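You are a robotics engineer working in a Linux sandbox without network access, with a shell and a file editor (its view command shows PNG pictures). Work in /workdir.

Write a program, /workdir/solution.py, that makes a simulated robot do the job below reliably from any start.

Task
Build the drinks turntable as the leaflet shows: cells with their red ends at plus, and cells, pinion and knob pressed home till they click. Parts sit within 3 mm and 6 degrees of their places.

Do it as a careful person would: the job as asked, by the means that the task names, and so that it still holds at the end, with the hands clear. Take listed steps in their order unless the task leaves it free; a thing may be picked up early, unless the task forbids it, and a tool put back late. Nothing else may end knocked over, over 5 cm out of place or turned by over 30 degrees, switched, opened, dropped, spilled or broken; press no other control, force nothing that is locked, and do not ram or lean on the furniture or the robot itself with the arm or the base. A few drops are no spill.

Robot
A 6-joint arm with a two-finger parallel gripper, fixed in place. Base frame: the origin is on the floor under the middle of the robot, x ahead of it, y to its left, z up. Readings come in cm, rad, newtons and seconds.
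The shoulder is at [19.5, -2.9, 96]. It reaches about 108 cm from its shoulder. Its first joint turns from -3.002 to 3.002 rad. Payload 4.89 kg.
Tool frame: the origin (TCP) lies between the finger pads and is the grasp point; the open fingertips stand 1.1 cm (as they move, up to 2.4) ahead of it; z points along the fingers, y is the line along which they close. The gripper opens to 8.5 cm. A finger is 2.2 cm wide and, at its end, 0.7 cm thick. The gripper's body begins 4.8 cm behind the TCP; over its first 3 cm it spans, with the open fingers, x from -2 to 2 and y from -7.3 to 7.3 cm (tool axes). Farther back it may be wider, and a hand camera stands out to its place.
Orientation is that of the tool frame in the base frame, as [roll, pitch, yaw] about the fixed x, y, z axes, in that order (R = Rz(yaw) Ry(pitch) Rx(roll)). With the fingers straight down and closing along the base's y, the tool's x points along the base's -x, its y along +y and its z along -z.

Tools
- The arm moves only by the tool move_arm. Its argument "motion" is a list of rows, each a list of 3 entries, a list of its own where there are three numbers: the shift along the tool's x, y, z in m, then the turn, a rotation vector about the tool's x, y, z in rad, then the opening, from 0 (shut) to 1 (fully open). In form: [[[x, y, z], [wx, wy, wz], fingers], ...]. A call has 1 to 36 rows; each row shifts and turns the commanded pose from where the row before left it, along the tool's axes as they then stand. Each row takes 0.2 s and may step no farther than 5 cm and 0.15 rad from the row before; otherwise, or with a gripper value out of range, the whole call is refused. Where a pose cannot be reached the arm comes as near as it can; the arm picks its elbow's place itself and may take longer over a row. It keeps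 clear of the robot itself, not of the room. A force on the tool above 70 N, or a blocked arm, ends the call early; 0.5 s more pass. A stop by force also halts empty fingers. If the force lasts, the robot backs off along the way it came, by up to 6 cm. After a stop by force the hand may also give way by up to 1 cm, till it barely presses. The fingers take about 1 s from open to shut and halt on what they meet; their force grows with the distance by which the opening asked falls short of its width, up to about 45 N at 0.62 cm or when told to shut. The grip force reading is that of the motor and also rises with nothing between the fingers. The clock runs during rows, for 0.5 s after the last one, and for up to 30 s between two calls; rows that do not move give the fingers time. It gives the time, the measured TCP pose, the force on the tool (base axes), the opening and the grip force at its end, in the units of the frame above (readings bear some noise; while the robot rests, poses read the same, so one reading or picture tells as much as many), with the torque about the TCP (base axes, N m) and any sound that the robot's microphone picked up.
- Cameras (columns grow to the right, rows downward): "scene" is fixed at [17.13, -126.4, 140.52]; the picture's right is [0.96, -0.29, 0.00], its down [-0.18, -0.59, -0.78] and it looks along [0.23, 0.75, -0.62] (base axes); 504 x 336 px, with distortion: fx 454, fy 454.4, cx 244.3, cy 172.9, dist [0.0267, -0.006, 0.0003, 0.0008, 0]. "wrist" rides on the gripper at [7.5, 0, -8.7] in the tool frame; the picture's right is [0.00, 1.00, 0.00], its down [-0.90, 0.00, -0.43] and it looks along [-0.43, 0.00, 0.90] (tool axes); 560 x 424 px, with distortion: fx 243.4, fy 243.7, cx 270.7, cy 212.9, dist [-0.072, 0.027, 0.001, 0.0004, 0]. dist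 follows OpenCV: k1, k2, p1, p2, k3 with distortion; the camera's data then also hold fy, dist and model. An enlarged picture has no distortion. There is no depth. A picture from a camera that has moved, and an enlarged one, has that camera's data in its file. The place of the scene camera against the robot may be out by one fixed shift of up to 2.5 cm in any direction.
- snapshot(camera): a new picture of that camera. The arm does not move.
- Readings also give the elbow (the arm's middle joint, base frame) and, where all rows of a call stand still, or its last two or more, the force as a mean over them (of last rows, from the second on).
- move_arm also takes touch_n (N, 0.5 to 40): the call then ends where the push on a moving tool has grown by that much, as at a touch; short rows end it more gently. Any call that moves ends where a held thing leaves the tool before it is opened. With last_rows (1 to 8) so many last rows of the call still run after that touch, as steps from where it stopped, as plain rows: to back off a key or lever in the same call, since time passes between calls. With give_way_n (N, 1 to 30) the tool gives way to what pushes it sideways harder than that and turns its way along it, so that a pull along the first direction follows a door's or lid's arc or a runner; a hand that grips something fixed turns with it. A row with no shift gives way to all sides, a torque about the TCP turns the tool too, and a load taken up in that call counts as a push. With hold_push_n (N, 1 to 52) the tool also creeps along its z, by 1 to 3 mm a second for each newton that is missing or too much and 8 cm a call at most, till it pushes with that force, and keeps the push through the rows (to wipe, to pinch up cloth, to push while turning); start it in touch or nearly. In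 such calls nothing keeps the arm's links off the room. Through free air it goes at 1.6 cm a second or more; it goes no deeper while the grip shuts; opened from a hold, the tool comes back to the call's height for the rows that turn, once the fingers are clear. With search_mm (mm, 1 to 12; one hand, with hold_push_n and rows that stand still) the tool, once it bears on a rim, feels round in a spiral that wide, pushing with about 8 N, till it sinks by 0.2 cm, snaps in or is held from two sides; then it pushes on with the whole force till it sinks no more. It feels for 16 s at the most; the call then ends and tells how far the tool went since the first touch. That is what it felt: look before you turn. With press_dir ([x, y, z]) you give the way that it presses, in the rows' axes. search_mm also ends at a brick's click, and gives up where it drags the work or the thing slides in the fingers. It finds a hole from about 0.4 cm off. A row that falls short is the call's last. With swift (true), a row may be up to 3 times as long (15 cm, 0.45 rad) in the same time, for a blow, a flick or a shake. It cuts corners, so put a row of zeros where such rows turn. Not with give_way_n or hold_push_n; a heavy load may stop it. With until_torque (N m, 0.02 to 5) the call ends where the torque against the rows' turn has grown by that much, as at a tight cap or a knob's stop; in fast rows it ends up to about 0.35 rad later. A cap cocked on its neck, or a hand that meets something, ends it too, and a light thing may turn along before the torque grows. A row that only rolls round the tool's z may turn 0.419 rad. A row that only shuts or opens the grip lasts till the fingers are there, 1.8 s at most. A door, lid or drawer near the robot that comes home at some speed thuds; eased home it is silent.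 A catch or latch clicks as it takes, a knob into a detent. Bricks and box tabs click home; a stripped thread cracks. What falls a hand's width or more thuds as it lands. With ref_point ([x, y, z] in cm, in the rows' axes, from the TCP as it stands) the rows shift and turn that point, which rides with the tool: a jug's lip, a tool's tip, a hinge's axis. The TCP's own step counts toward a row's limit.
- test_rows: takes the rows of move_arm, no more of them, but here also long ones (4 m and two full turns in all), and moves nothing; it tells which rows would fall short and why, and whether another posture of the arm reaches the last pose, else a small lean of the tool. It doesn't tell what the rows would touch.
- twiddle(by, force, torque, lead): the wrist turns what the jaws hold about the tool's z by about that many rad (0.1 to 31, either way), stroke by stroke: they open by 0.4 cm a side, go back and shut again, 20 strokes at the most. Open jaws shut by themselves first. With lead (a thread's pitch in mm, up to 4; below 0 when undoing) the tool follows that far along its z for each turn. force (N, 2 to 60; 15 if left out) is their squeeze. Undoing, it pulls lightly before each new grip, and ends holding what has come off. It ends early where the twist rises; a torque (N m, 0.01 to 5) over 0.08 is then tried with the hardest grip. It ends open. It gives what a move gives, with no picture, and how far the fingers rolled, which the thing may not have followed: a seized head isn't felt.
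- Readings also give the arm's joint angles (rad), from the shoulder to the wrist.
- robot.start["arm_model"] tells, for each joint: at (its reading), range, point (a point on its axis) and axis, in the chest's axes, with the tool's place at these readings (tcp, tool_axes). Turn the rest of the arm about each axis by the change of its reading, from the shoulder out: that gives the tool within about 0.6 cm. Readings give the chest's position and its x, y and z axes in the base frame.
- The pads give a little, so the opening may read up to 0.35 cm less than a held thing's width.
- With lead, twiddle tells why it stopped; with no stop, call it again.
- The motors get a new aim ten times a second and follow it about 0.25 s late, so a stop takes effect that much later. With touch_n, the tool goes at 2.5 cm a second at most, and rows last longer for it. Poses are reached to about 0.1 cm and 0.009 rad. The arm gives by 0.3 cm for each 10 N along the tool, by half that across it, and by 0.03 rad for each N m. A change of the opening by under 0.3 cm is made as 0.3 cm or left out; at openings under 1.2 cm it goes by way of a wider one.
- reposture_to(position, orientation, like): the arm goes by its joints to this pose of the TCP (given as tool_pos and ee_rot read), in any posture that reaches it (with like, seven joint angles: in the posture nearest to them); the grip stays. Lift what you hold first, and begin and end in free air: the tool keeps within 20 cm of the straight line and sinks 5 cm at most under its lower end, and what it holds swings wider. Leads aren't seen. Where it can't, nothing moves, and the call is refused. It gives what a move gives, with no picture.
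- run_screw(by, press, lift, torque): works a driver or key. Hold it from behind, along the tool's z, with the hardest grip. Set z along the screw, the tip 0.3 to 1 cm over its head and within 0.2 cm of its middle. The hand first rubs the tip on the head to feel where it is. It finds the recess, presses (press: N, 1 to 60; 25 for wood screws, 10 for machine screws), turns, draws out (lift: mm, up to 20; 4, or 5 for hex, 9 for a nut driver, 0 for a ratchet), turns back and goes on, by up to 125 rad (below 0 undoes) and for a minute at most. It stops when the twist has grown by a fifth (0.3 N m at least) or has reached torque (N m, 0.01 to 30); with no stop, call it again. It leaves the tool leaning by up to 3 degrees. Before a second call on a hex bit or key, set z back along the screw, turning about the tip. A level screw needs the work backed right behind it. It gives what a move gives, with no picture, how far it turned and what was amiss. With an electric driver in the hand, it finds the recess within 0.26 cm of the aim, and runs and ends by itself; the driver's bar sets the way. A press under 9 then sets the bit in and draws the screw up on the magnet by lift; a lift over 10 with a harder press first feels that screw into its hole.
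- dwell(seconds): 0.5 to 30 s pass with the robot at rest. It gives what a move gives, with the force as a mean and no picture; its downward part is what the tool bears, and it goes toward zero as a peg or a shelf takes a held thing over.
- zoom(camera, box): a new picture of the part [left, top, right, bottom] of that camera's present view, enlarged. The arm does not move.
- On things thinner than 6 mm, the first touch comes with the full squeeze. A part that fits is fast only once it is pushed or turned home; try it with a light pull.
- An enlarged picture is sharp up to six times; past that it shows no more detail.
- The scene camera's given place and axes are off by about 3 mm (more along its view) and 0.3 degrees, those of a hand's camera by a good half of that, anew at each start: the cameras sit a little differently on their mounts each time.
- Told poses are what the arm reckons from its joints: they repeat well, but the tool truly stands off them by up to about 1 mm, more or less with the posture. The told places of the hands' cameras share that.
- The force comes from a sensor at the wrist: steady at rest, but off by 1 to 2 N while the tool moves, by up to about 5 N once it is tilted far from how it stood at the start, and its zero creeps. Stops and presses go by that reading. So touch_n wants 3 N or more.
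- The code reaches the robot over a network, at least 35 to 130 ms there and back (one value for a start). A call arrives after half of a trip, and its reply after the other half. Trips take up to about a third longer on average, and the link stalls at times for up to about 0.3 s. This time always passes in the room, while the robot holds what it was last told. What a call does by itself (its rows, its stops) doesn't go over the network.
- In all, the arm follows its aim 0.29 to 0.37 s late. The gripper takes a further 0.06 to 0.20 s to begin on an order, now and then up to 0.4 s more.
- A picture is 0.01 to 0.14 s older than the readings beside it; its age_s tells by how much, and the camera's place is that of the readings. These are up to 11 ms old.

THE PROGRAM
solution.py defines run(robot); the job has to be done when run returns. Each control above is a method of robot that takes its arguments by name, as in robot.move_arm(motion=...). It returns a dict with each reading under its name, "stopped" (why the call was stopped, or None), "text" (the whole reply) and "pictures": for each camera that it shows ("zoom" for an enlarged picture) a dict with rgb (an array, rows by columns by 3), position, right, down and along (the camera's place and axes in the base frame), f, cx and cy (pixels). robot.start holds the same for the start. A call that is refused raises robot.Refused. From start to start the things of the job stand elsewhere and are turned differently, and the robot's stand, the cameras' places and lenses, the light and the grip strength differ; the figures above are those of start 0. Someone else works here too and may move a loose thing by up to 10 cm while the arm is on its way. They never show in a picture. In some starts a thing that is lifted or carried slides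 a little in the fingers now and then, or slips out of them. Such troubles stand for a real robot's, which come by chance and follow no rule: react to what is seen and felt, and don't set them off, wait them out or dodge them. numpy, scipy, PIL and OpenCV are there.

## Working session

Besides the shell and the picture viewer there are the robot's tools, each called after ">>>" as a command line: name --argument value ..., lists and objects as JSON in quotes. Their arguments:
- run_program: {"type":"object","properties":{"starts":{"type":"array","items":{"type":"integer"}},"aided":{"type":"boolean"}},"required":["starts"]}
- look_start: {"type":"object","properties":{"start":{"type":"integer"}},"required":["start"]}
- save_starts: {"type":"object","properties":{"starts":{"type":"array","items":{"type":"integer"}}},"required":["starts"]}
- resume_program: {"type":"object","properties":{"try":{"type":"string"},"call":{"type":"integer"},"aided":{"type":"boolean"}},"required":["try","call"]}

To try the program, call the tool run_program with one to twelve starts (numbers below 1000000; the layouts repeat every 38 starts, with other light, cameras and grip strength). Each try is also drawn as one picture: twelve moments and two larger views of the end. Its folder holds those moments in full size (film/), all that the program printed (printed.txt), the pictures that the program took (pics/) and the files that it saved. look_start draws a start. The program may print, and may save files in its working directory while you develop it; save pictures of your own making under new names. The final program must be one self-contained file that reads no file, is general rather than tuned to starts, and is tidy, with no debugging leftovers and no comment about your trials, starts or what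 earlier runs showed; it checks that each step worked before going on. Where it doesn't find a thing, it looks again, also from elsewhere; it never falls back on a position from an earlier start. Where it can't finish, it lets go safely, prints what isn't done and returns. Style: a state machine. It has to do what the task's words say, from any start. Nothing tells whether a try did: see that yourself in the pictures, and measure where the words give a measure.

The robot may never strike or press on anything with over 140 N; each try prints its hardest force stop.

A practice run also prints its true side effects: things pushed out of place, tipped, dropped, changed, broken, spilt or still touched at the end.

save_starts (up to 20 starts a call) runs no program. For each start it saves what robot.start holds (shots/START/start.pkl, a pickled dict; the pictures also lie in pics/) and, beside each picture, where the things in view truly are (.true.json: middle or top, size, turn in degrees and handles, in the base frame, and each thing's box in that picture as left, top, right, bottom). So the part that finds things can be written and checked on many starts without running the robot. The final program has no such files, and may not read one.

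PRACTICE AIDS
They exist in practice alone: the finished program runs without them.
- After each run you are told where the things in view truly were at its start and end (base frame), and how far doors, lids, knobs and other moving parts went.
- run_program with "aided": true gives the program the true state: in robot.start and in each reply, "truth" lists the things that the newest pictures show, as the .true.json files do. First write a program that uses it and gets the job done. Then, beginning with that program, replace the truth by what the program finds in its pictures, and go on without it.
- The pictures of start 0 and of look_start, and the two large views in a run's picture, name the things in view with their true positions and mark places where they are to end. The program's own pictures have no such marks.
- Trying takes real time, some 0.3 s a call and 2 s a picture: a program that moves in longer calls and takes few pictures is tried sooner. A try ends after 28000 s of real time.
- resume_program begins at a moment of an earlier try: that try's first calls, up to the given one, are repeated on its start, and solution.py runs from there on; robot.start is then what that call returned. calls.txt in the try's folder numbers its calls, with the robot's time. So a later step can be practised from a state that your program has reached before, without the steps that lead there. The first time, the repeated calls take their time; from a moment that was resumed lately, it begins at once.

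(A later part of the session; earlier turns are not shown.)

```bash
cd /workdir && ls && cat src/head.py src/a_geometry.py src/b_arm.py
```

```text
core.py
devtools.py
exp_common.py
lib0.py
mkcore.sh
mont.py
pics
runs
shots
solution.py
src
start0
stitch.py
tmp
tri.py
import functools
from dataclasses import dataclass

import cv2
import numpy as np
from scipy.optimize import least_squares
from scipy.spatial.transform import Rotation

# ---------------------------------------------------------------- geometry (cm, rad)

UP = np.array([0.0, 0.0, 1.0])


def unit(v):
    v = np.asarray(v, float)
    return v / np.linalg.norm(v, axis=-1, keepdims=True)


def wrap(angle):
    return (angle + np.pi) % (2 * np.pi) - np.pi


def level(heading):
    """The horizontal unit vector of a heading."""
    return np.array([np.cos(heading), np.sin(heading), 0.0])


def heading_of(v):
    return float(np.arctan2(v[1], v[0]))


def turn(rotvec):
    return Rotation.from_rotvec(rotvec).as_matrix()


def rotvec_of(matrix):
    return Rotation.from_matrix(matrix).as_rotvec()


def angle_between(a, b):
    return float(np.arctan2(np.linalg.norm(np.cross(a, b)), np.dot(a, b)))


def swing(a, b):
    """The rotation vector of the shortest turn that takes direction a to direction b."""
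    axis = np.cross(a, b)
    if np.linalg.norm(axis) < 1e-9:
        return np.zeros(3) if np.dot(a, b) > 0 else np.pi * across(a)[0]
    return unit(axis) * angle_between(a, b)


def across(axis):
    """Two unit vectors that make a right-handed frame with the axis."""
    e1 = unit(np.cross(np.eye(3)[np.argmin(np.abs(axis))], axis))
    return e1, np.cross(axis, e1)


def flat_distance(a, b):
    return float(np.hypot(a[0] - b[0], a[1] - b[1]))


def hand_down(heading, pitch=0.0, roll=0.0):
    """Tool axes with the fingers down and the camera towards the heading.

    A positive pitch leans the fingertips towards the camera's side.
    """
    x = level(heading)
    return np.column_stack([x, np.cross(-UP, x), -UP]) @ turn([0, pitch, 0]) @ turn([roll, 0, 0])


class Pose:
    """A place p with axes R (its columns)."""

    def __init__(self, p, R=None):
        self.p = np.array(p, float)
        self.R = np.eye(3) if R is None else np.array(R, float)

    def __call__(self, points):
        return np.asarray(points, float) @ self.R.T + self.p

    def __matmul__(self, other):
        return Pose(self(other.p), self.R @ other.R)

    def inverse(self):
        return Pose(-self.R.T @ self.p, self.R.T)

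    def shifted(self, shift):
        return Pose(self.p + shift, self.R)

    def at_height(self, z):
        return Pose([self.p[0], self.p[1], z], self.R)

    @property
    def axis(self):
        return self.R[:, 2]

    @property
    def heading(self):
        return heading_of(self.R[:, 0])


def along_axis(p, axis):
    """A pose whose z lies along the axis."""
    return Pose(p, turn(swing(UP, unit(axis))))
# ---------------------------------------------------------------- the arm

FULL_OPENING = 8.5
FINGER_HALF_WIDTH = 1.1
FINGER_THICKNESS = 0.7


def tip_reach(opening):
    """How far the fingertips stand ahead of the TCP at this opening."""
    return float(np.interp(opening, [0, 1.2, 2.4, 3.5, 5.0, 7.0, 8.5],
                           [2.41, 2.44, 2.39, 2.30, 2.09, 1.63, 1.08]))


def hand_boxes(opening):
    """Boxes (low, high) in tool axes that hold the fingers, their links and the gripper's body."""
    tip, gap = tip_reach(opening), opening / 2
    boxes = [([-3.8, -7.3, -16], [3.8, 7.3, -7.8]), ([-2, -7.3, -7.8], [2, 7.3, -4.8])]
    for x, inner, outer, front, back in ((FINGER_HALF_WIDTH + 0.03, -0.01, 0.8, 0.03, -3.9),
                                         (0.8, 0.7, 1.7, -0.9, -3.9), (2, 0.3, 3.2, -3.7, -7.4)):
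        for side in (1, -1):
            y = sorted([side * (gap + inner), side * (gap + outer)])
            boxes.append(([-x, y[0], tip + back], [x, y[1], tip + front]))
    return [(np.array(low, float), np.array(high, float)) for low, high in boxes]


class Kinematics:
    """Tells which tool poses the arm can take with its wrist pointing down."""

    def __init__(self, start):
        model = start['arm_model']
        point, axis = np.array(model['point']), np.array(model['axis'])
        tool_z = np.array(model['tool_axes'][2])

        def in_plane(v):
            return np.linalg.norm(v - axis[1] * (v @ axis[1]))

        self.origin = point[0] + start['chest position']
        self.span = in_plane(point[3] - point[1]) + in_plane(point[4] - point[3])
        self.side = (point[5] - point[0]) @ axis[1]
        self.wrist = abs((point[6] - point[5]) @ axis[5])
        self.hand = (np.array(model['tcp']) - point[5]) @ tool_z
        self.roll_limit = model['range'][6][1]

    def solve(self, pose):
        """The arm's stretch (cm), the heading of its plane and the last joint's angle."""
        centre = pose.p - self.hand * pose.axis - self.origin
        radius = max(np.hypot(*centre[:2]), self.side + 1)
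        plane = heading_of(centre) - np.arcsin(self.side / radius)
        normal = level(plane + np.pi / 2)
        inward = unit(np.cross(pose.axis, normal)) * -1
        stretch = np.linalg.norm(centre + self.wrist * inward - self.side * normal)
        x = pose.R[:, 0]
        roll = np.arctan2(np.cross(inward, x) @ pose.axis, inward @ x)
        return stretch, plane, roll

    def can_reach(self, pose, spare=0.5):
        stretch, _, roll = self.solve(pose)
        return 24 < stretch < self.span - spare and abs(roll) < self.roll_limit - 0.12

    def towards_robot(self, point):
        """The heading at which the last joint stands in the middle of its range."""
        return self.solve(Pose(point, hand_down(0)))[1] + np.pi

    def split(self, pose):
        """A tool's axes as a lean and a heading that is unwrapped like the last joint."""
        lean = swing(-UP, pose.axis)
        heading = heading_of(turn(-lean) @ pose.R[:, 0])
        _, plane, roll = self.solve(pose)
        middle = plane + np.pi - roll
        return lean, middle + wrap(heading - middle)


class Arm:
    """Moves the tool to poses in the base frame and keeps the latest readings."""

    def __init__(self, robot):
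        self.robot = robot
        self.kinematics = Kinematics(robot.start)
        self.reading = robot.start
        self.aim = self.pose
        self.width = FULL_OPENING
        self.heard = ''

    @property
    def pose(self):
        axes = Rotation.from_euler('xyz', self.reading['ee_rot']).as_matrix()
        return Pose(self.reading['tool_pos'], axes)

    @property
    def force(self):
        return np.array(self.reading['contact_force'], float)

    @property
    def opening(self):
        return self.reading['opening']

    def line(self, start, goal, step=4.0, turn_step=0.13):
        """Poses on the straight line from start to goal, the last joint kept in its range."""
        lean0, heading0 = self.kinematics.split(start)
        lean1, heading1 = self.kinematics.split(goal)
        angle = abs(heading1 - heading0) + np.linalg.norm(lean1 - lean0)
        count = int(np.ceil(max(np.linalg.norm(goal.p - start.p) / step, angle / turn_step, 1e-6)))
        return [Pose(start.p + t * (goal.p - start.p),
                     turn(lean0 + t * (lean1 - lean0)) @ hand_down(heading0 + t * (heading1 - heading0)))
                for t in np.arange(1, count + 1) / count]

    def follow(self, poses, **options):
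        """Sends the poses as rows. Returns why the arm stopped early, or None."""
        fingers = float(np.clip(self.width / FULL_OPENING, 0, 1))
        for first in range(0, len(poses), 36):
            rows = []
            for pose in poses[first:first + 36]:
                step = self.aim.inverse() @ pose
                rows.append([(step.p / 100).tolist(), rotvec_of(step.R).tolist(), fingers])
                self.aim = pose
            self.reading = self.robot.move_arm(motion=rows, **options)
            self.heard += self.reading['text']
            if self.reading['stopped']:
                self.aim = self.pose
                return self.reading['stopped']
        return None

    def move(self, *goals, step=4.0, rest=0, **options):
        poses = [self.aim]
        for goal in goals:
            poses += self.line(poses[-1], goal, step)
        return self.follow(poses[1:] + [poses[-1]] * rest, **options)

    def rest(self, rows=2):
        return self.follow([self.aim] * rows)

    def set_fingers(self, width):
        self.width = width
        return self.rest(2)
```

```bash
cd /workdir && cat src/c_view.py src/d_base.py
```

```text
# ---------------------------------------------------------------- pictures

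DARK_LEVEL = 25


class View:
    """A picture with its camera's pose and lens."""

    def __init__(self, picture):
        self.rgb = np.ascontiguousarray(picture['rgb'])
        axes = np.column_stack([picture[k] for k in ('right', 'down', 'along')])
        self.told = Pose(picture['position'], Rotation.from_matrix(axes).as_matrix())
        self.camera = self.told
        self.tool = None
        self.opening = FULL_OPENING
        self.focal = np.array([picture['f'], picture.get('fy', picture['f'])], float)
        self.centre = np.array([picture['cx'], picture['cy']], float)
        self.dist = np.array(picture.get('dist', np.zeros(5)), float)
        self.size = np.array(self.rgb.shape[1::-1])

    def project(self, points):
        """Pixels of points in the base frame; far outside the picture for those out of view."""
        q = (np.asarray(points, float) - self.camera.p) @ self.camera.R
        depth = np.maximum(q[..., 2], 1e-3)
        x, y = q[..., 0] / depth, q[..., 1] / depth
        if self.dist.any():
            k1, k2, p1, p2, k3 = self.dist
            r2 = np.minimum(x * x + y * y, 3.0)
            scale = 1 + r2 * (k1 + r2 * (k2 + r2 * k3))
            x, y = (x * scale + 2 * p1 * x * y + p2 * (r2 + 2 * x * x),
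                    y * scale + p1 * (r2 + 2 * y * y) + 2 * p2 * x * y)
        return np.stack([x, y], -1) * self.focal + self.centre

    def inside(self, pixels, margin=0):
        return np.all((pixels >= margin) & (pixels <= self.size - 1 - margin), axis=-1)

    def on_plane(self, pixel, z):
        """The point at height z that a pixel shows."""
        lens = np.array([[self.focal[0], 0, self.centre[0]], [0, self.focal[1], self.centre[1]], [0, 0, 1]])
        xy = cv2.undistortPoints(np.array([[pixel]], float), lens, self.dist).ravel()
        ray = self.camera.R @ [xy[0], xy[1], 1]
        return self.camera.p + ray * (z - self.camera.p[2]) / ray[2]

    def sample(self, pixels, image=None):
        """The image's values at an array (rows, columns, 2) of pixels."""
        pixels = np.clip(pixels, -1e4, 1e4).astype(np.float32)
        return cv2.remap(self.rgb if image is None else image, pixels[..., 0], pixels[..., 1],
                         cv2.INTER_LINEAR, borderMode=cv2.BORDER_REPLICATE)

    def scale_at(self, point):
        """Pixels to the centimetre at a point."""
        return self.focal[0] / max((point - self.camera.p) @ self.camera.axis, 1e-3)

    def smooth(self):
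        return cv2.GaussianBlur(self.rgb.astype(np.float32), (0, 0), 0.8)

    def tones(self):
        """Colours on a scale on which an edge weighs much the same in light and in shade."""
        return np.log(self.smooth + DARK_LEVEL)

    def brightness(self):
        return self.tones.mean(axis=2)

    def behind_fingers(self, points):
        """Which of the points the hand hides from its own camera."""
        if self.tool is None:
            return np.zeros(np.shape(points)[:-1], bool)
        to_tool = self.tool.inverse()
        eye = to_tool(self.camera.p)
        rays = to_tool(points) - eye
        rays[np.abs(rays) < 1e-9] = 1e-9
        hidden = np.zeros(rays.shape[:-1], bool)
        for low, high in hand_boxes(self.opening):
            a, b = (low - eye) / rays, (high - eye) / rays
            enter, leave = np.minimum(a, b).max(axis=-1), np.maximum(a, b).min(axis=-1)
            hidden |= (enter < leave) & (enter < 1) & (leave > 0)
        return hidden


# ---------------------------------------------------------------- fitting outlines to edges

EDGE_STEP = 0.5
EDGE_CONTRAST = 0.012


def polygon_outline(corners, spacing, trim=0.0):
    """Points and tangents along a chain of corners, without the last bit at each corner."""
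    points, tangents = [], []
    for a, b in zip(corners[:-1], corners[1:]):
        a, b = np.array(a, float), np.array(b, float)
        length = np.linalg.norm(b - a) - 2 * trim
        count = max(1, round(length / spacing))
        direction = unit(b - a)
        points.append(a + direction * (trim + (np.arange(count)[:, None] + 0.5) * length / count))
        tangents.append(np.tile(direction, (count, 1)))
    return np.vstack(points), np.vstack(tangents)


def circle_outline(radius, z, spacing):
    count = int(np.clip(2 * np.pi * radius / spacing, 12, 160))
    a = (np.arange(count) + 0.5) * 2 * np.pi / count
    return (np.column_stack([radius * np.cos(a), radius * np.sin(a), np.full(count, z)]),
            np.column_stack([-np.sin(a), np.cos(a), np.zeros(count)]))


def joined(outlines):
    return tuple(np.vstack(column) for column in zip(*outlines))


def edge_strengths(view, pixels, normals, reach):
    """The strength of the edges met on a line across each outline point, and their offsets."""
    steps = np.arange(-reach - 1, reach + 1.01, EDGE_STEP)
    line = pixels[:, None] + normals[:, None] * steps[:, None]
    along = normals[:, None, ::-1] * [1, -1]
    profile = sum(view.sample(line + k * along, view.smooth) for k in (-1.2, 0, 1.2)) / 3
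    profile /= profile.mean(axis=1, keepdims=True) + DARK_LEVEL
    change = np.sqrt(np.mean((profile[:, 2:] - profile[:, :-2]) ** 2, axis=2)) / (2 * EDGE_STEP)
    return change, steps[1:-1]


def nearest_edges(view, pixels, normals, reach):
    """For each outline point the offset of the edge that suits it best, and that edge's weight."""
    change, steps = edge_strengths(view, pixels, normals, reach)
    left, middle, right = change[:, :-2], change[:, 1:-1], change[:, 2:]
    clear = np.where((middle >= left) & (middle > right), middle / (middle + 3 * EDGE_CONTRAST), 0)
    best = np.argmax(clear * np.exp(-0.5 * (steps[1:-1] / (0.8 * reach)) ** 2), axis=1)
    rows = np.arange(len(pixels))
    a, b, c = left[rows, best], middle[rows, best], right[rows, best]
    between = np.clip(0.5 * (a - c) / np.minimum(a - 2 * b + c, -1e-9), -0.5, 0.5)
    return steps[1:-1][best] + EDGE_STEP * between, np.where(b > EDGE_CONTRAST, clear[rows, best], 0)


def drawn(view, pose, points, tangents):
    """An outline in the picture: the points that lie in it, their pixels and their normals."""
    pixels = view.project(pose(points))
    ahead = view.project(pose(points + 0.01 * tangents)) - pixels
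    keep = view.inside(pixels, 3) & (np.linalg.norm(ahead, axis=1) > 1e-6)
    keep &= ~view.behind_fingers(pose(points))
    return points[keep], pixels[keep], unit(ahead[keep])[:, ::-1] * [1, -1]


def nudged(pose, motion):
    """A pose after a small shift and a small turn about its own place, in base axes."""
    return Pose(pose.p + motion[:3], turn(motion[3:]) @ pose.R)


def freedoms(shifts=(), turns=()):
    """The small motions that a fit may use, as rows of a shift and a turn."""
    return np.array([[*s, 0, 0, 0] for s in shifts] + [[0, 0, 0, *t] for t in turns], float)


@dataclass
class Fit:
    pose: Pose
    support: float
    count: int


def fit_outline(views, outline, pose, free, reaches, tight=1.0):
    """Moves a pose along its freedoms until outline(view, pose) lies on the views' edges.

    The support is the share of the outline that ends within tight pixels of an edge.
    """
    support, count = 0.0, 0
    for reach in reaches:
        rates, offsets, weights = [], [], []
        for view in views:
            points, pixels, normals = drawn(view, pose, *outline(view, pose))
            if len(points) == 0:
                continue
            offset, weight = nearest_edges(view, pixels, normals, reach)
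            moved = [view.project(nudged(pose, 1e-4 * f)(points)) - pixels for f in free]
            rates.append(np.einsum('fnk,nk->nf', np.array(moved), normals) / 1e-4)
            offsets.append(offset)
            weights.append(weight)
        if sum(map(len, offsets)) < 12:
            return Fit(pose, 0.0, 0)
        rates, offsets, weights = np.vstack(rates), np.concatenate(offsets), np.concatenate(weights)
        step = np.zeros(len(free))
        for spread in max(0.2 * reach, 0.5) * np.array([3, 2, 1.4, 1, 1, 1]):
            w = weights / (1 + ((offsets - rates @ step) / spread) ** 2) ** 2
            normal = rates.T @ (rates * w[:, None])
            damping = 1e-3 * np.diag(np.diag(normal)) + 10 * np.eye(len(free))
            step = np.linalg.solve(normal + damping, rates.T @ (w * offsets))
        pose = nudged(pose, step @ free)
        count = len(offsets)
        support = float(np.mean((np.abs(offsets - rates @ step) < tight) & (weights > 0)))
    return Fit(pose, support, count)


def edge_maps(view, blur):
    """For each of eight directions, how clearly an edge runs across it at each pixel."""
    tones = cv2.GaussianBlur(view.tones, (0, 0), blur)
    gx, gy = cv2.Sobel(tones, -1, 1, 0) / 8, cv2.Sobel(tones, -1, 0, 1) / 8
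    strengths = np.array([np.sqrt(np.mean((gx * np.cos(a) + gy * np.sin(a)) ** 2, axis=2))
                          for a in np.arange(8, dtype=np.float32) * np.float32(np.pi / 8)])
    crosswise = np.roll(strengths, 4, axis=0)
    return (strengths - crosswise) / (strengths + crosswise + 0.06 / np.hypot(blur, 1))


def slide_outline(view, outline, poses, reach, blur=1.5):
    """Slides each pose up to reach pixels over the picture; gives (score, pose), the best first."""
    reach = int(reach)
    maps = np.pad(edge_maps(view, blur), ((0, 0), (reach, reach), (reach, reach)))
    results = []
    for pose in poses:
        _, pixels, normals = drawn(view, pose, *outline(view, pose))
        directions = np.round(np.arctan2(normals[:, 1], normals[:, 0]) * 8 / np.pi).astype(int) % 8
        total = np.zeros((2 * reach + 1, 2 * reach + 1), np.float32)
        for (u, v), direction in zip(np.round(pixels).astype(int), directions):
            total += maps[direction, v:v + 2 * reach + 1, u:u + 2 * reach + 1]
        row, column = np.unravel_index(np.argmax(total), total.shape)
        pixel = view.project(pose.p) + [column - reach, row - reach]
        results.append((float(total.max()) / (len(pixels) + 10), Pose(view.on_plane(pixel, pose.p[2]), pose.R)))
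    return sorted(results, key=lambda item: -item[0])
# ---------------------------------------------------------------- the turntable's base
# Its frame: the origin is the middle of the deck, x points to the plus marks, -y along the tab.

DECK_HEIGHT = 2.8
DECK_RADIUS = 9.0
TAB_HALF_WIDTH = 2.6
TAB_END = 14.2
MARK_X, MARK_Y = 2.08, 6.71
SLIDING = freedoms(np.eye(3)[:2], [UP])
STANDING = freedoms(np.eye(3), [UP])


def flat_pose(p, heading):
    return Pose(p, turn(heading * UP))


@functools.cache
def marks_outline():
    long, short = 0.52, 0.135
    arm = np.array([[short, -short, 0], [long, -short, 0], [long, short, 0], [short, short, 0]])
    plus = joined(polygon_outline(arm @ turn(k * np.pi / 2 * UP).T, 0.08, 0.06) for k in range(4))
    minus = polygon_outline([[-0.51, -0.125, 0], [0.51, -0.125, 0], [0.51, 0.125, 0],
                             [-0.51, 0.125, 0], [-0.51, -0.125, 0]], 0.08, 0.06)
    return joined((points + [side * MARK_X, end * MARK_Y, 0], tangents)
                  for side, (points, tangents) in ((1, plus), (-1, minus)) for end in (1, -1))


def base_silhouette(view, pose):
    """The base's outline against the table: its foot on the camera's side, its top beyond."""
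    rim = circle_outline(DECK_RADIUS - 0.03, 0, 0.5)
    beside_tab = (rim[0][:, 1] > 0) | (np.abs(rim[0][:, 0]) > TAB_HALF_WIDTH + 0.8)
    w = TAB_HALF_WIDTH
    tab = polygon_outline([[-w, -9, 0], [-w, -TAB_END, 0], [w, -TAB_END, 0], [w, -9, 0]], 0.3, 0.5)
    points, tangents = joined([(rim[0][beside_tab], rim[1][beside_tab]), tab])
    facing = np.sum(np.cross(tangents, UP) * (pose.inverse()(view.camera.p) - points), axis=1) > 0
    points[:, 2] = np.where(facing, -DECK_HEIGHT + 0.05, -0.1)
    return points, tangents


def grid(centre, half, spacing):
    """Points (rows, columns, 3) on a level square round a centre."""
    steps = np.arange(-half, half + spacing / 2, spacing)
    x, y = np.meshgrid(steps, steps, indexing='ij')
    return np.asarray(centre, float) + np.stack([x, y, np.zeros_like(x)], -1)


def strongest(points, scores, apart, count):
    """The best-scoring points that lie at least a given distance apart."""
    scores, picked = scores.copy(), []
    while len(picked) < count and len(scores) and scores.max() > 0:
        best = np.argmax(scores)
        picked.append((points[best], float(scores[best])))
        scores[np.linalg.norm(points[:, :2] - points[best, :2], axis=1) < apart] = 0
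    return picked


def dark_disc_scores(view, centres, radius, height, margin):
    """How well a dark disc whose top lies at each of the centres stands out from its ground."""
    scores = np.zeros(len(centres))
    normals = np.array([level(a) for a in np.arange(32) * np.pi / 16])
    seen = np.nonzero(view.inside(view.project(centres)))[0]
    for part in np.array_split(seen, len(seen) // 8000 + 1) if len(seen) else []:
        c = centres[part, None]
        facing = np.sum((view.camera.p - c) * normals, axis=2) > radius
        drop = facing[..., None] * height * UP
        outer = view.project(c - drop + normals * (radius + margin))
        inner = view.project(c - drop + normals * (radius - margin))
        ground = view.sample(outer, view.brightness)
        step = np.minimum(ground - view.sample(inner, view.brightness),
                          ground - view.sample(view.project(c + normals * 0.7 * radius), view.brightness))
        scores[part] = np.mean(np.clip(step / 0.4, -0.5, 1) * view.inside(outer), axis=1)
    return scores


def tab_heading(view, centre):
    """The base's heading from where its dark tab sticks out, and how clearly it does."""
    headings = np.radians(np.arange(0, 360, 2))
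    axes = np.array([turn(h * UP) for h in headings])

    def tone(xs, ys):
        points = np.array([[x, y, 0] for x in xs for y in ys])
        return view.sample(view.project(centre + np.einsum('hij,nj->hni', axes, points)), view.brightness)

    tab = np.quantile(tone((-2, -1, 1, 2), (-10, -11, -12.5, -13.5)), 0.8, axis=1)
    beside = np.mean(tone((-6, -4.5, -3.4, 3.4, 4.5, 6), (-10.5, -12, -13.5)), axis=1)
    best = np.argmax(beside - tab)
    return headings[best], float((beside - tab)[best])


def base_candidates(view, centres, spacing):
    """Rough poses of the base in a picture, the likeliest first."""
    scores = dark_disc_scores(view, centres, DECK_RADIUS, DECK_HEIGHT, max(0.5, 0.8 * spacing))
    found = []
    for centre, score in strongest(centres, scores, 8, 5):
        heading, clearness = tab_heading(view, centre)
        if score > 0.35:
            found.append((score + np.clip(clearness, 0, 0.4), flat_pose(centre, heading)))
    return [pose for _, pose in sorted(found, key=lambda item: -item[0])]


def fit_marks(view, pose):
    """The base's exact pose from the plus and minus marks on its deck."""
    reach = 0.2 * view.scale_at(pose.p)
    points, tangents = marks_outline()
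    inner = points - 0.09 * np.cross(tangents, UP)
    outer = points + 0.15 * np.cross(tangents, UP)
    red = view.tones[..., 0]
    shifts = grid([0, 0, 0], 0.6, 0.06).reshape(-1, 1, 3)
    best = (-np.inf, pose)
    for spin in np.radians(np.arange(-4, 4.1, 0.5)):
        guess = nudged(pose, np.r_[0, 0, 0, spin * UP])
        step = (view.sample(view.project(guess(inner[::3]) + shifts), red)
                - view.sample(view.project(guess(outer[::3]) + shifts), red))
        scores = np.clip(step, -0.25, 0.25).mean(axis=1)
        if scores.max() > best[0]:
            best = (scores.max(), guess.shifted(shifts[scores.argmax(), 0]))
    return fit_outline([view], lambda *_: (points, tangents), best[1], STANDING,
                       [reach, 0.6 * reach, 2.0, 2.0])
```

```bash
cd /workdir && cat src/e_shapes.py src/f_eyes.py exp_common.py devtools.py mkcore.sh
```

```text
# ---------------------------------------------------------------- the loose parts' shapes


class Shape:
    """A solid turned about its z axis.

    profile: (radius, z) from bottom to top. lines: the circles that show as lines on it.
    teeth: their count, root radius, tip radius and height, for a gear.
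    """

    def __init__(self, profile, lines, teeth=None, spacing=0.1):
        self.profile = np.array(profile, float)
        self.lines = lines
        self.teeth = teeth
        self.spacing = spacing
        self.radius = teeth[2] if teeth else self.profile[:, 0].max()
        self.bottom, self.top = self.profile[0, 1], self.profile[-1, 1]
        self.middle = np.array([0, 0, (self.bottom + self.top) / 2])
        self.size = float(np.hypot(self.radius, (self.top - self.bottom) / 2))

    def hides(self, points, eye):
        """Which of the points the solid hides from the eye; all in its own frame."""
        steps = np.geomspace(0.05, 2 * self.size, 28)[:, None, None]
        way = points + steps * unit(eye - points)
        heights = self.profile[:, 1] + 1e-4 * np.arange(len(self.profile))
        radius = np.interp(way[..., 2], heights, self.profile[:, 0], left=0, right=0)
        within = (way[..., 2] > self.bottom + 0.01) & (way[..., 2] < self.top - 0.01)
        return np.any(within & (np.hypot(way[..., 0], way[..., 1]) < radius - 0.012), axis=0)

    def silhouette(self, eye):
        """The lines along which the solid's surface turns away from the eye."""
        a, b = self.profile[:-1], self.profile[1:]
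        normals = unit((b - a)[:, ::-1] * [1, -1])
        far, heading = np.hypot(*eye[:2]), heading_of(eye)
        pieces = []
        for (r0, z0), (r1, z1), (out, up) in zip(a, b, normals):
            toothed = self.teeth and z1 <= self.teeth[3]
            cosine = (out * r0 - up * (eye[2] - z0)) / max(out * far, 1e-6)
            if abs(cosine) < 1 and np.hypot(r1 - r0, z1 - z0) > 0.3 and not toothed:
                for side in (1, -1):
                    radial = level(heading + side * np.arccos(cosine))
                    pieces.append(polygon_outline([r0 * radial + z0 * UP, r1 * radial + z1 * UP], self.spacing))
        for (r, z), before, after in zip(b[:-1], normals[:-1], normals[1:]):
            if (r, z) not in self.lines and not (self.teeth and z <= self.teeth[3]):
                points, tangents = circle_outline(r, z, self.spacing)
                reach = np.column_stack([points[:, :2] @ eye[:2] / r - r, np.full(len(points), eye[2] - z)])
                edge = (reach @ before) * (reach @ after) < 0
                pieces.append((points[edge], tangents[edge]))
        return pieces

    def teeth_outline(self):
        count, root, tip, height = self.teeth
        gap = root * turn(2 * np.pi / count * UP)[:, 0] + turn(2 * np.pi / count * UP) @ [0, -0.075, height]
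        tooth = [polygon_outline([[root, -0.075, height], [tip, -0.04, height], [tip, 0.04, height],
                                  [root, 0.075, height], gap], 1.0),
                 polygon_outline([[tip, -0.04, 0], [tip, 0.04, 0]], 1.0)]
        points, tangents = joined(tooth)
        turns = [turn(k * 2 * np.pi / count * UP) for k in range(count)]
        return joined((points @ t.T, tangents @ t.T) for t in turns)

    def outline(self, view, pose, teeth=True):
        """The visible lines of the solid, as points and tangents in its own frame."""
        eye = pose.inverse()(view.camera.p)
        pieces = self.silhouette(eye) + [circle_outline(r, z, self.spacing) for r, z in self.lines]
        if self.teeth and teeth:
            points, tangents = self.teeth_outline
            facing = np.sum(unit(points[:, :2]) * unit(eye - points)[:, :2], axis=1)
            near_face = (points[:, 2] > 0) == (eye[2] > 0)
            shown = near_face | (facing > 0.25)
            pieces.append((points[shown], tangents[shown]))
        points, tangents = joined(pieces)
        shown = ~self.hides(points, eye)
        return points[shown], tangents[shown]

    def plain_outline(self, view, pose):
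        return self.outline(view, pose, teeth=False)


def gear_shape(count, hub, height, bore):
    root, tip, face, bevel = 0.05 * count - 0.1, 0.05 * count + 0.08, 0.8, 0.14
    top = [(hub, height - bevel), (hub - bevel, height)]
    return Shape([(0, 0), (root, 0), (root, face), (hub, face), *top, (0, height)],
                 [*top, (bore, height), (hub, face), (bore, 0)], (count, root, tip, face))


PINION_SHAPE = gear_shape(22, 0.70, 2.0, 0.28)
BLUE_SHAPE = gear_shape(28, 0.75, 2.0, 0.33)
LARGE_SHAPE = gear_shape(42, 1.00, 2.5, 0.435)
KNOB_SHAPE = Shape([(0, 0), (1.1, 0), (1.17, 0.03), (1.2, 0.12), (1.2, 1.8), (1.185, 1.875), (1.14, 1.94),
                    (1.075, 1.985), (1.0, 2.0), (0, 2.0)], [])
CELL_SHAPE = Shape([(0, -2.52), (0.68, -2.52), (0.725, -2.47), (0.725, 2.33), (0.68, 2.38), (0.25, 2.38),
                    (0.25, 2.52), (0, 2.52)], [(0.725, 0.95), (0.25, 2.52)])
ROLLER_SHAPE = Shape([(0, -1.3), (0.3, -1.3), (0.3, -0.68), (0.95, -0.68), (1.05, -0.57), (1.05, 0.57),
                      (0.95, 0.68), (0.3, 0.68), (0.3, 1.3), (0, 1.3)], [])
PLATTER_SHAPE = Shape([(0, 0), (9.0, 0), (9.0, 3.2), (0, 3.2)], [(9.0, 3.2), (8.7, 3.2)], spacing=0.4)
KNOB_SHAFT_SHAPE = Shape([(0, 0), (0.3, 0), (0.3, 0.95), (0.2, 1.07), (0, 1.07)], [(0.2, 1.07)], spacing=0.05)


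def fit_shape(views, shape, pose, free, slack):
    """Fits a shape that lies within about slack cm of the pose."""
    reach = slack * views[0].scale_at(pose.p)
    coarse = [r for r in (reach, reach * 0.6, reach * 0.35) if r > 3] + [3]
    pose = fit_outline(views, shape.plain_outline, pose, free, coarse).pose
    if shape.teeth:
        pose = best_tooth_phase(views[0], shape, pose)
        free = np.vstack([free, freedoms(turns=[pose.axis])])
    return fit_outline(views, shape.outline, pose, free, [3, 3, 2, 2])


def best_tooth_phase(view, shape, pose):
    def score(turned):
        _, pixels, normals = drawn(view, turned, *shape.outline(view, turned))
        if len(pixels) == 0:
            return 0
        strength = edge_strengths(view, pixels, normals, 1.5)[0].max(axis=1)
        return np.mean(strength / (strength + 3 * EDGE_CONTRAST))

    pitch = 2 * np.pi / shape.teeth[0]
    return max((Pose(pose.p, pose.R @ turn(k * pitch * UP)) for k in np.arange(-0.5, 0.5, 1 / 12)), key=score)
# ---------------------------------------------------------------- the hand's camera

FREE_SIGHT = 0.18


class Eyes:
    """Aims the hand's camera, takes pictures and learns how the camera really sits.

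    The camera's told pose is the tool's pose, then the mount, then a drift in base axes.
    """

    def __init__(self, robot, arm):
        self.robot, self.arm = robot, arm
        self.lens = robot.start['pictures']['wrist']
        self.mount = arm.pose.inverse() @ View(self.lens).told
        self.drift = Pose(np.zeros(3))
        self.seat = self.mount
        self.pairs = []

    def seated(self, view):
        """Gives a view its tool pose and its camera's true pose."""
        view.tool = Pose(view.told.p - self.drift.p, self.drift.R.T @ view.told.R) @ self.mount.inverse()
        view.camera = view.tool @ self.seat
        return view

    def taken(self, picture):
        view = View(picture)
        view.opening = self.arm.opening
        self.pairs.append((self.arm.pose, view.told))
        return self.seated(view)

    def viewpoint(self, target, distance, heading=None, slant=0.0, aside=FREE_SIGHT):
        """A tool pose within reach from which the camera sees the target clear of the fingers.

        The camera lies towards the heading and sees the target at aside + slant from above.
        """
        kinematics = self.arm.kinematics
        inward = kinematics.towards_robot(target)
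        heading = inward if heading is None else inward + np.clip(wrap(heading - inward), -2.75, 2.75)
        axes = hand_down(heading, -slant)
        sight = axes @ [-np.sin(aside), 0, np.cos(aside)]
        offset = -distance * sight - axes @ self.seat.p
        for lean in np.arange(0, 0.9, 0.04):
            tip = turn(lean * level(inward + np.pi / 2))
            pose = Pose(target + tip @ offset, tip @ axes)
            if kinematics.can_reach(pose, 1.0):
                break
        return pose

    def whole(self):
        return self.taken(self.robot.snapshot(camera='wrist')['pictures']['wrist'])

    def enlarged(self, target, radius):
        """An enlarged picture that holds a ball round the target."""
        frame = View(self.lens)
        frame.camera = self.arm.pose @ self.seat
        sideways = frame.camera.R.T[:2]
        corners = frame.project(target + radius * np.vstack([sideways, -sideways]))
        share = np.clip(np.max(np.ptp(corners, axis=0) / frame.size), 1 / 6, 0.98)
        half = share * frame.size / 2
        middle = np.clip((corners.min(axis=0) + corners.max(axis=0)) / 2, half, frame.size - half)
        box = [float(v) for v in (*(middle - half), *(middle + half))]
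        return self.taken(self.robot.zoom(camera='wrist', box=box)['pictures']['zoom'])

    def learn_drift(self):
        """Splits the told camera poses seen so far into a mount and a drift."""
        def unpack(x):
            return self.mount @ Pose(x[:3], turn(x[3:6])), Pose(x[6:9], turn(x[9:]))

        def misses(x):
            mount, drift = unpack(x)
            rows = [x[6:9] / 0.3, x[9:] / 0.01]
            for tool, told in self.pairs:
                camera = tool @ mount
                rows += [(camera.p + drift.p - told.p) / 0.015,
                         rotvec_of(drift.R @ camera.R @ told.R.T) / 0.0005]
            return np.concatenate(rows)

        self.mount, self.drift = unpack(least_squares(misses, np.zeros(12), loss='soft_l1').x)

    def calibrate(self, sightings):
        """Finds the camera's true seat from several (view, base pose) of the base at rest.

        Returns the base's pose and how many pixels the marks miss their edges by.
        """
        data = []
        for view, pose in sightings:
            points, pixels, normals = drawn(view, pose, *marks_outline())
            offsets, weights = nearest_edges(view, pixels, normals, 2.0)
            good = weights > 0
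            data.append((view, points[good], (pixels + normals * offsets[:, None])[good], normals[good]))
        self.learn_drift()

        def adopt(x):
            self.seat = self.mount @ Pose(x[:3], turn(x[3:6]))
            return nudged(sightings[0][1], x[6:] @ STANDING)

        def misses(x):
            base = adopt(x)
            rows = [x[:3] / 0.2, x[3:6] / 0.004]
            for view, points, pixels, normals in data:
                rows.append(np.sum((self.seated(view).project(base(points)) - pixels) * normals, axis=1) / 3)
            return np.concatenate(rows)

        solved = least_squares(misses, np.zeros(10), x_scale=[1] * 3 + [0.02] * 3 + [1] * 3 + [0.05])
        return adopt(solved.x), 3 * float(np.sqrt(np.mean(solved.fun[6:] ** 2)))
import pickle
BASE=Pose([53.459,-58.498,76.76],turn([0,0,np.radians(-86.68)]))
SAVE={}
def show(a,t):
    r=a.reading; extra=[l for l in r['text'].split('\n') if not l.startswith(('time_s','tool_pos','ee_rot','contact','wrist_t','opening','grip_f','joint','elbow','chest'))]
    print(t,r['time_s'],r['tool_pos'],np.round(rotvec_of(a.pose.R@a.aim.R.T),3),r['contact_force'],r['wrist_torque'],r['opening'],r['grip_force'],'aimz %.2f'%a.aim.p[2],extra)
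def zoomat(robot,P,k):
    v=View(robot.snapshot(camera='wrist')['pictures']['wrist']); u=v.project(P); h=v.size/k/2; u=np.clip(u,h,v.size-h)
    return robot.zoom(camera='wrist',box=[*map(float,u-h),*map(float,u+h)])['pictures']['zoom']
def pick(a,robot,name,c,heading,tipz,w,wo):
    P=Pose([c[0],c[1],tipz+tip_reach(w)],hand_down(heading))
    a.width=wo
    a.move(a.aim.at_height(88),P.at_height(88),P.shifted(2*UP)); a.move(P,step=0.7,rest=1); show(a,'at '+name)
    a.set_fingers(0); show(a,'grip')
    SAVE[name+'_grip']=a.reading
    a.move(P.at_height(86),step=2,rest=1); show(a,'lifted')
    SAVE[name+'_hand']=(a.reading,zoomat(robot,a.pose([0,0,2]),4))
    return a.pose.p[:2]*0+np.array(SAVE[name+'_grip']['tool_pos'][:2])-c[:2]
def place(a,robot,name,c,heading,tipz,w,start,over,wo,off=(0,0)):
    P=Pose([c[0]+off[0],c[1]+off[1],tipz+tip_reach(w)],hand_down(heading))
    a.move(a.aim.at_height(88),P.at_height(88),P.shifted((start+0.6)*UP),rest=1); show(a,'over '+str(P.p.round(2)))
    SAVE[name+'_over']=(a.reading,zoomat(robot,a.pose([0,0,3]),4))
    for d in np.arange(start,-over,-0.15):
        st=a.move(P.shifted(d*UP),step=0.15); show(a,' d %.2f'%(a.pose.p[2]-P.p[2]))
        if st or 'click' in a.reading['text']: break
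    a.move(P.at_height(a.pose.p[2]),step=0.3); show(a,'relax')
    a.set_fingers(wo); show(a,'open')
    a.move(a.aim.shifted(5*UP),step=1.5,rest=1)
    SAVE[name+'_after']=(a.reading,zoomat(robot,np.array([c[0],c[1],77.7]),4))
def look_base(a,e,B,heading=None,slant=0.0,dist=23):
    P=e.viewpoint(B.p,dist,heading,slant)
    a.move(a.aim.at_height(max(88,a.aim.p[2])),P,rest=2)
    v=e.enlarged(B.p,7.8); f=fit_marks(v,B); pass
    print('base',f.pose.p.round(3),np.degrees(f.pose.heading).round(2),round(f.support,2),f.count)
    return v,f.pose
def survey(robot,a,e):
    v=View(robot.start['pictures']['scene'])
    G=grid([6,0,76.8],110,1.0).reshape(-1,3); r=np.hypot(G[:,0]-6,G[:,1]); G=G[(r>35)&(r<105)]
    B=base_candidates(v,G,1.0)[0]
    P=e.viewpoint(B.p,36); a.move(a.aim.at_height(max(a.aim.p[2],P.p[2])),P,rest=1)
    v=e.whole(); SAVE['overview']=v
    B=base_candidates(v,grid(B.p,12,0.3).reshape(-1,3),0.3)[0]
    f=fit_outline([v],base_silhouette,B,SLIDING,[6,4,2,2]); B=f.pose; print('rough',B.p.round(2),np.degrees(B.heading).round(1),f.support)
    S=[]; h=a.kinematics.towards_robot(B.p)
    for dh,sl in ((0,0),(0,0.5),(2.1,0),(-2.1,0)):
        v,B=look_base(a,e,B,h+dh,sl); S.append((v,B))
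    B,rms=e.calibrate(S); print('calib',e.mount.p.round(3),e.drift.p.round(3),rotvec_of(e.drift.R).round(4),e.seat.p.round(3),B.p.round(3),np.degrees(B.heading).round(2),rms)
    for v,_ in S:
        f=fit_marks(e.seated(v),B); print('   ',(f.pose.p-B.p).round(3),np.degrees(f.pose.heading-B.heading).round(2),f.support)
    SAVE['calib']=S
    return B

def dump(o,name='save.pkl'):
    def cv(x):
        if isinstance(x,View):
            d={k:cv(v) for k,v in x.__dict__.items() if k not in('tones','brightness','smooth')}; return ('View',d)
        if isinstance(x,Pose): return ('Pose',x.p,x.R)
        if isinstance(x,dict): return {k:cv(v) for k,v in x.items()}
        if isinstance(x,(list,tuple)): return [cv(v) for v in x]
        return x
    pickle.dump(cv(o),open(name,'wb'))
from core import *
import pickle,json
def start(i): return pickle.load(open(f'/workdir/shots/{i}/start.pkl','rb'))
def truth(i):
    T={};seen=set()
    for c in ('scene','wrist'):
        for t in json.load(open(f'/workdir/shots/{i%38}/pics/000_{c}.true.json'))['things']:
            k=(t['name'],tuple(t['centre']))
            if k not in seen: seen.add(k); T.setdefault(t['name'],[]).append(t)
    return T
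def truebase(i):
    b=truth(i)['turntable base'][0]; y=np.radians(b['yaw']); B=flat_pose(np.array(b['centre'])+2.6*level(y+np.pi/2),y); B.p[2]=76.8; return B
def overlay(view,pose,outline,k=1,im=None,col=(0,255,0)):
    if im is None: im=cv2.resize(view.rgb,None,fx=k,fy=k,interpolation=cv2.INTER_CUBIC)
    for u in view.project(pose(outline[0])):
        if np.abs(u).max()<5000: cv2.circle(im,(int(((u[0]+.5)*k-.5)*16),int(((u[1]+.5)*k-.5)*16)),10,col,-1,cv2.LINE_AA,4)
    return im

def load(path):
    def cv(x):
        if isinstance(x,tuple) and x[0]=='View':
            v=View.__new__(View); v.__dict__.update(cv(x[1])); return v
        if isinstance(x,tuple) and x[0]=='Pose': return Pose(x[1],x[2])
        if isinstance(x,dict): return {k:cv(v) for k,v in x.items()}
        if isinstance(x,list): return [cv(v) for v in x]
        return x
    return cv(pickle.load(open(path,'rb')))
from mont import mont
cd /workdir; python3 - <<'P'
import glob
open('core.py','w').write('\n\n'.join(open(f).read().strip('\n')+'\n' for f in ['src/head.py']+sorted(glob.glob('src/[a-y]_*.py'))))
P
```

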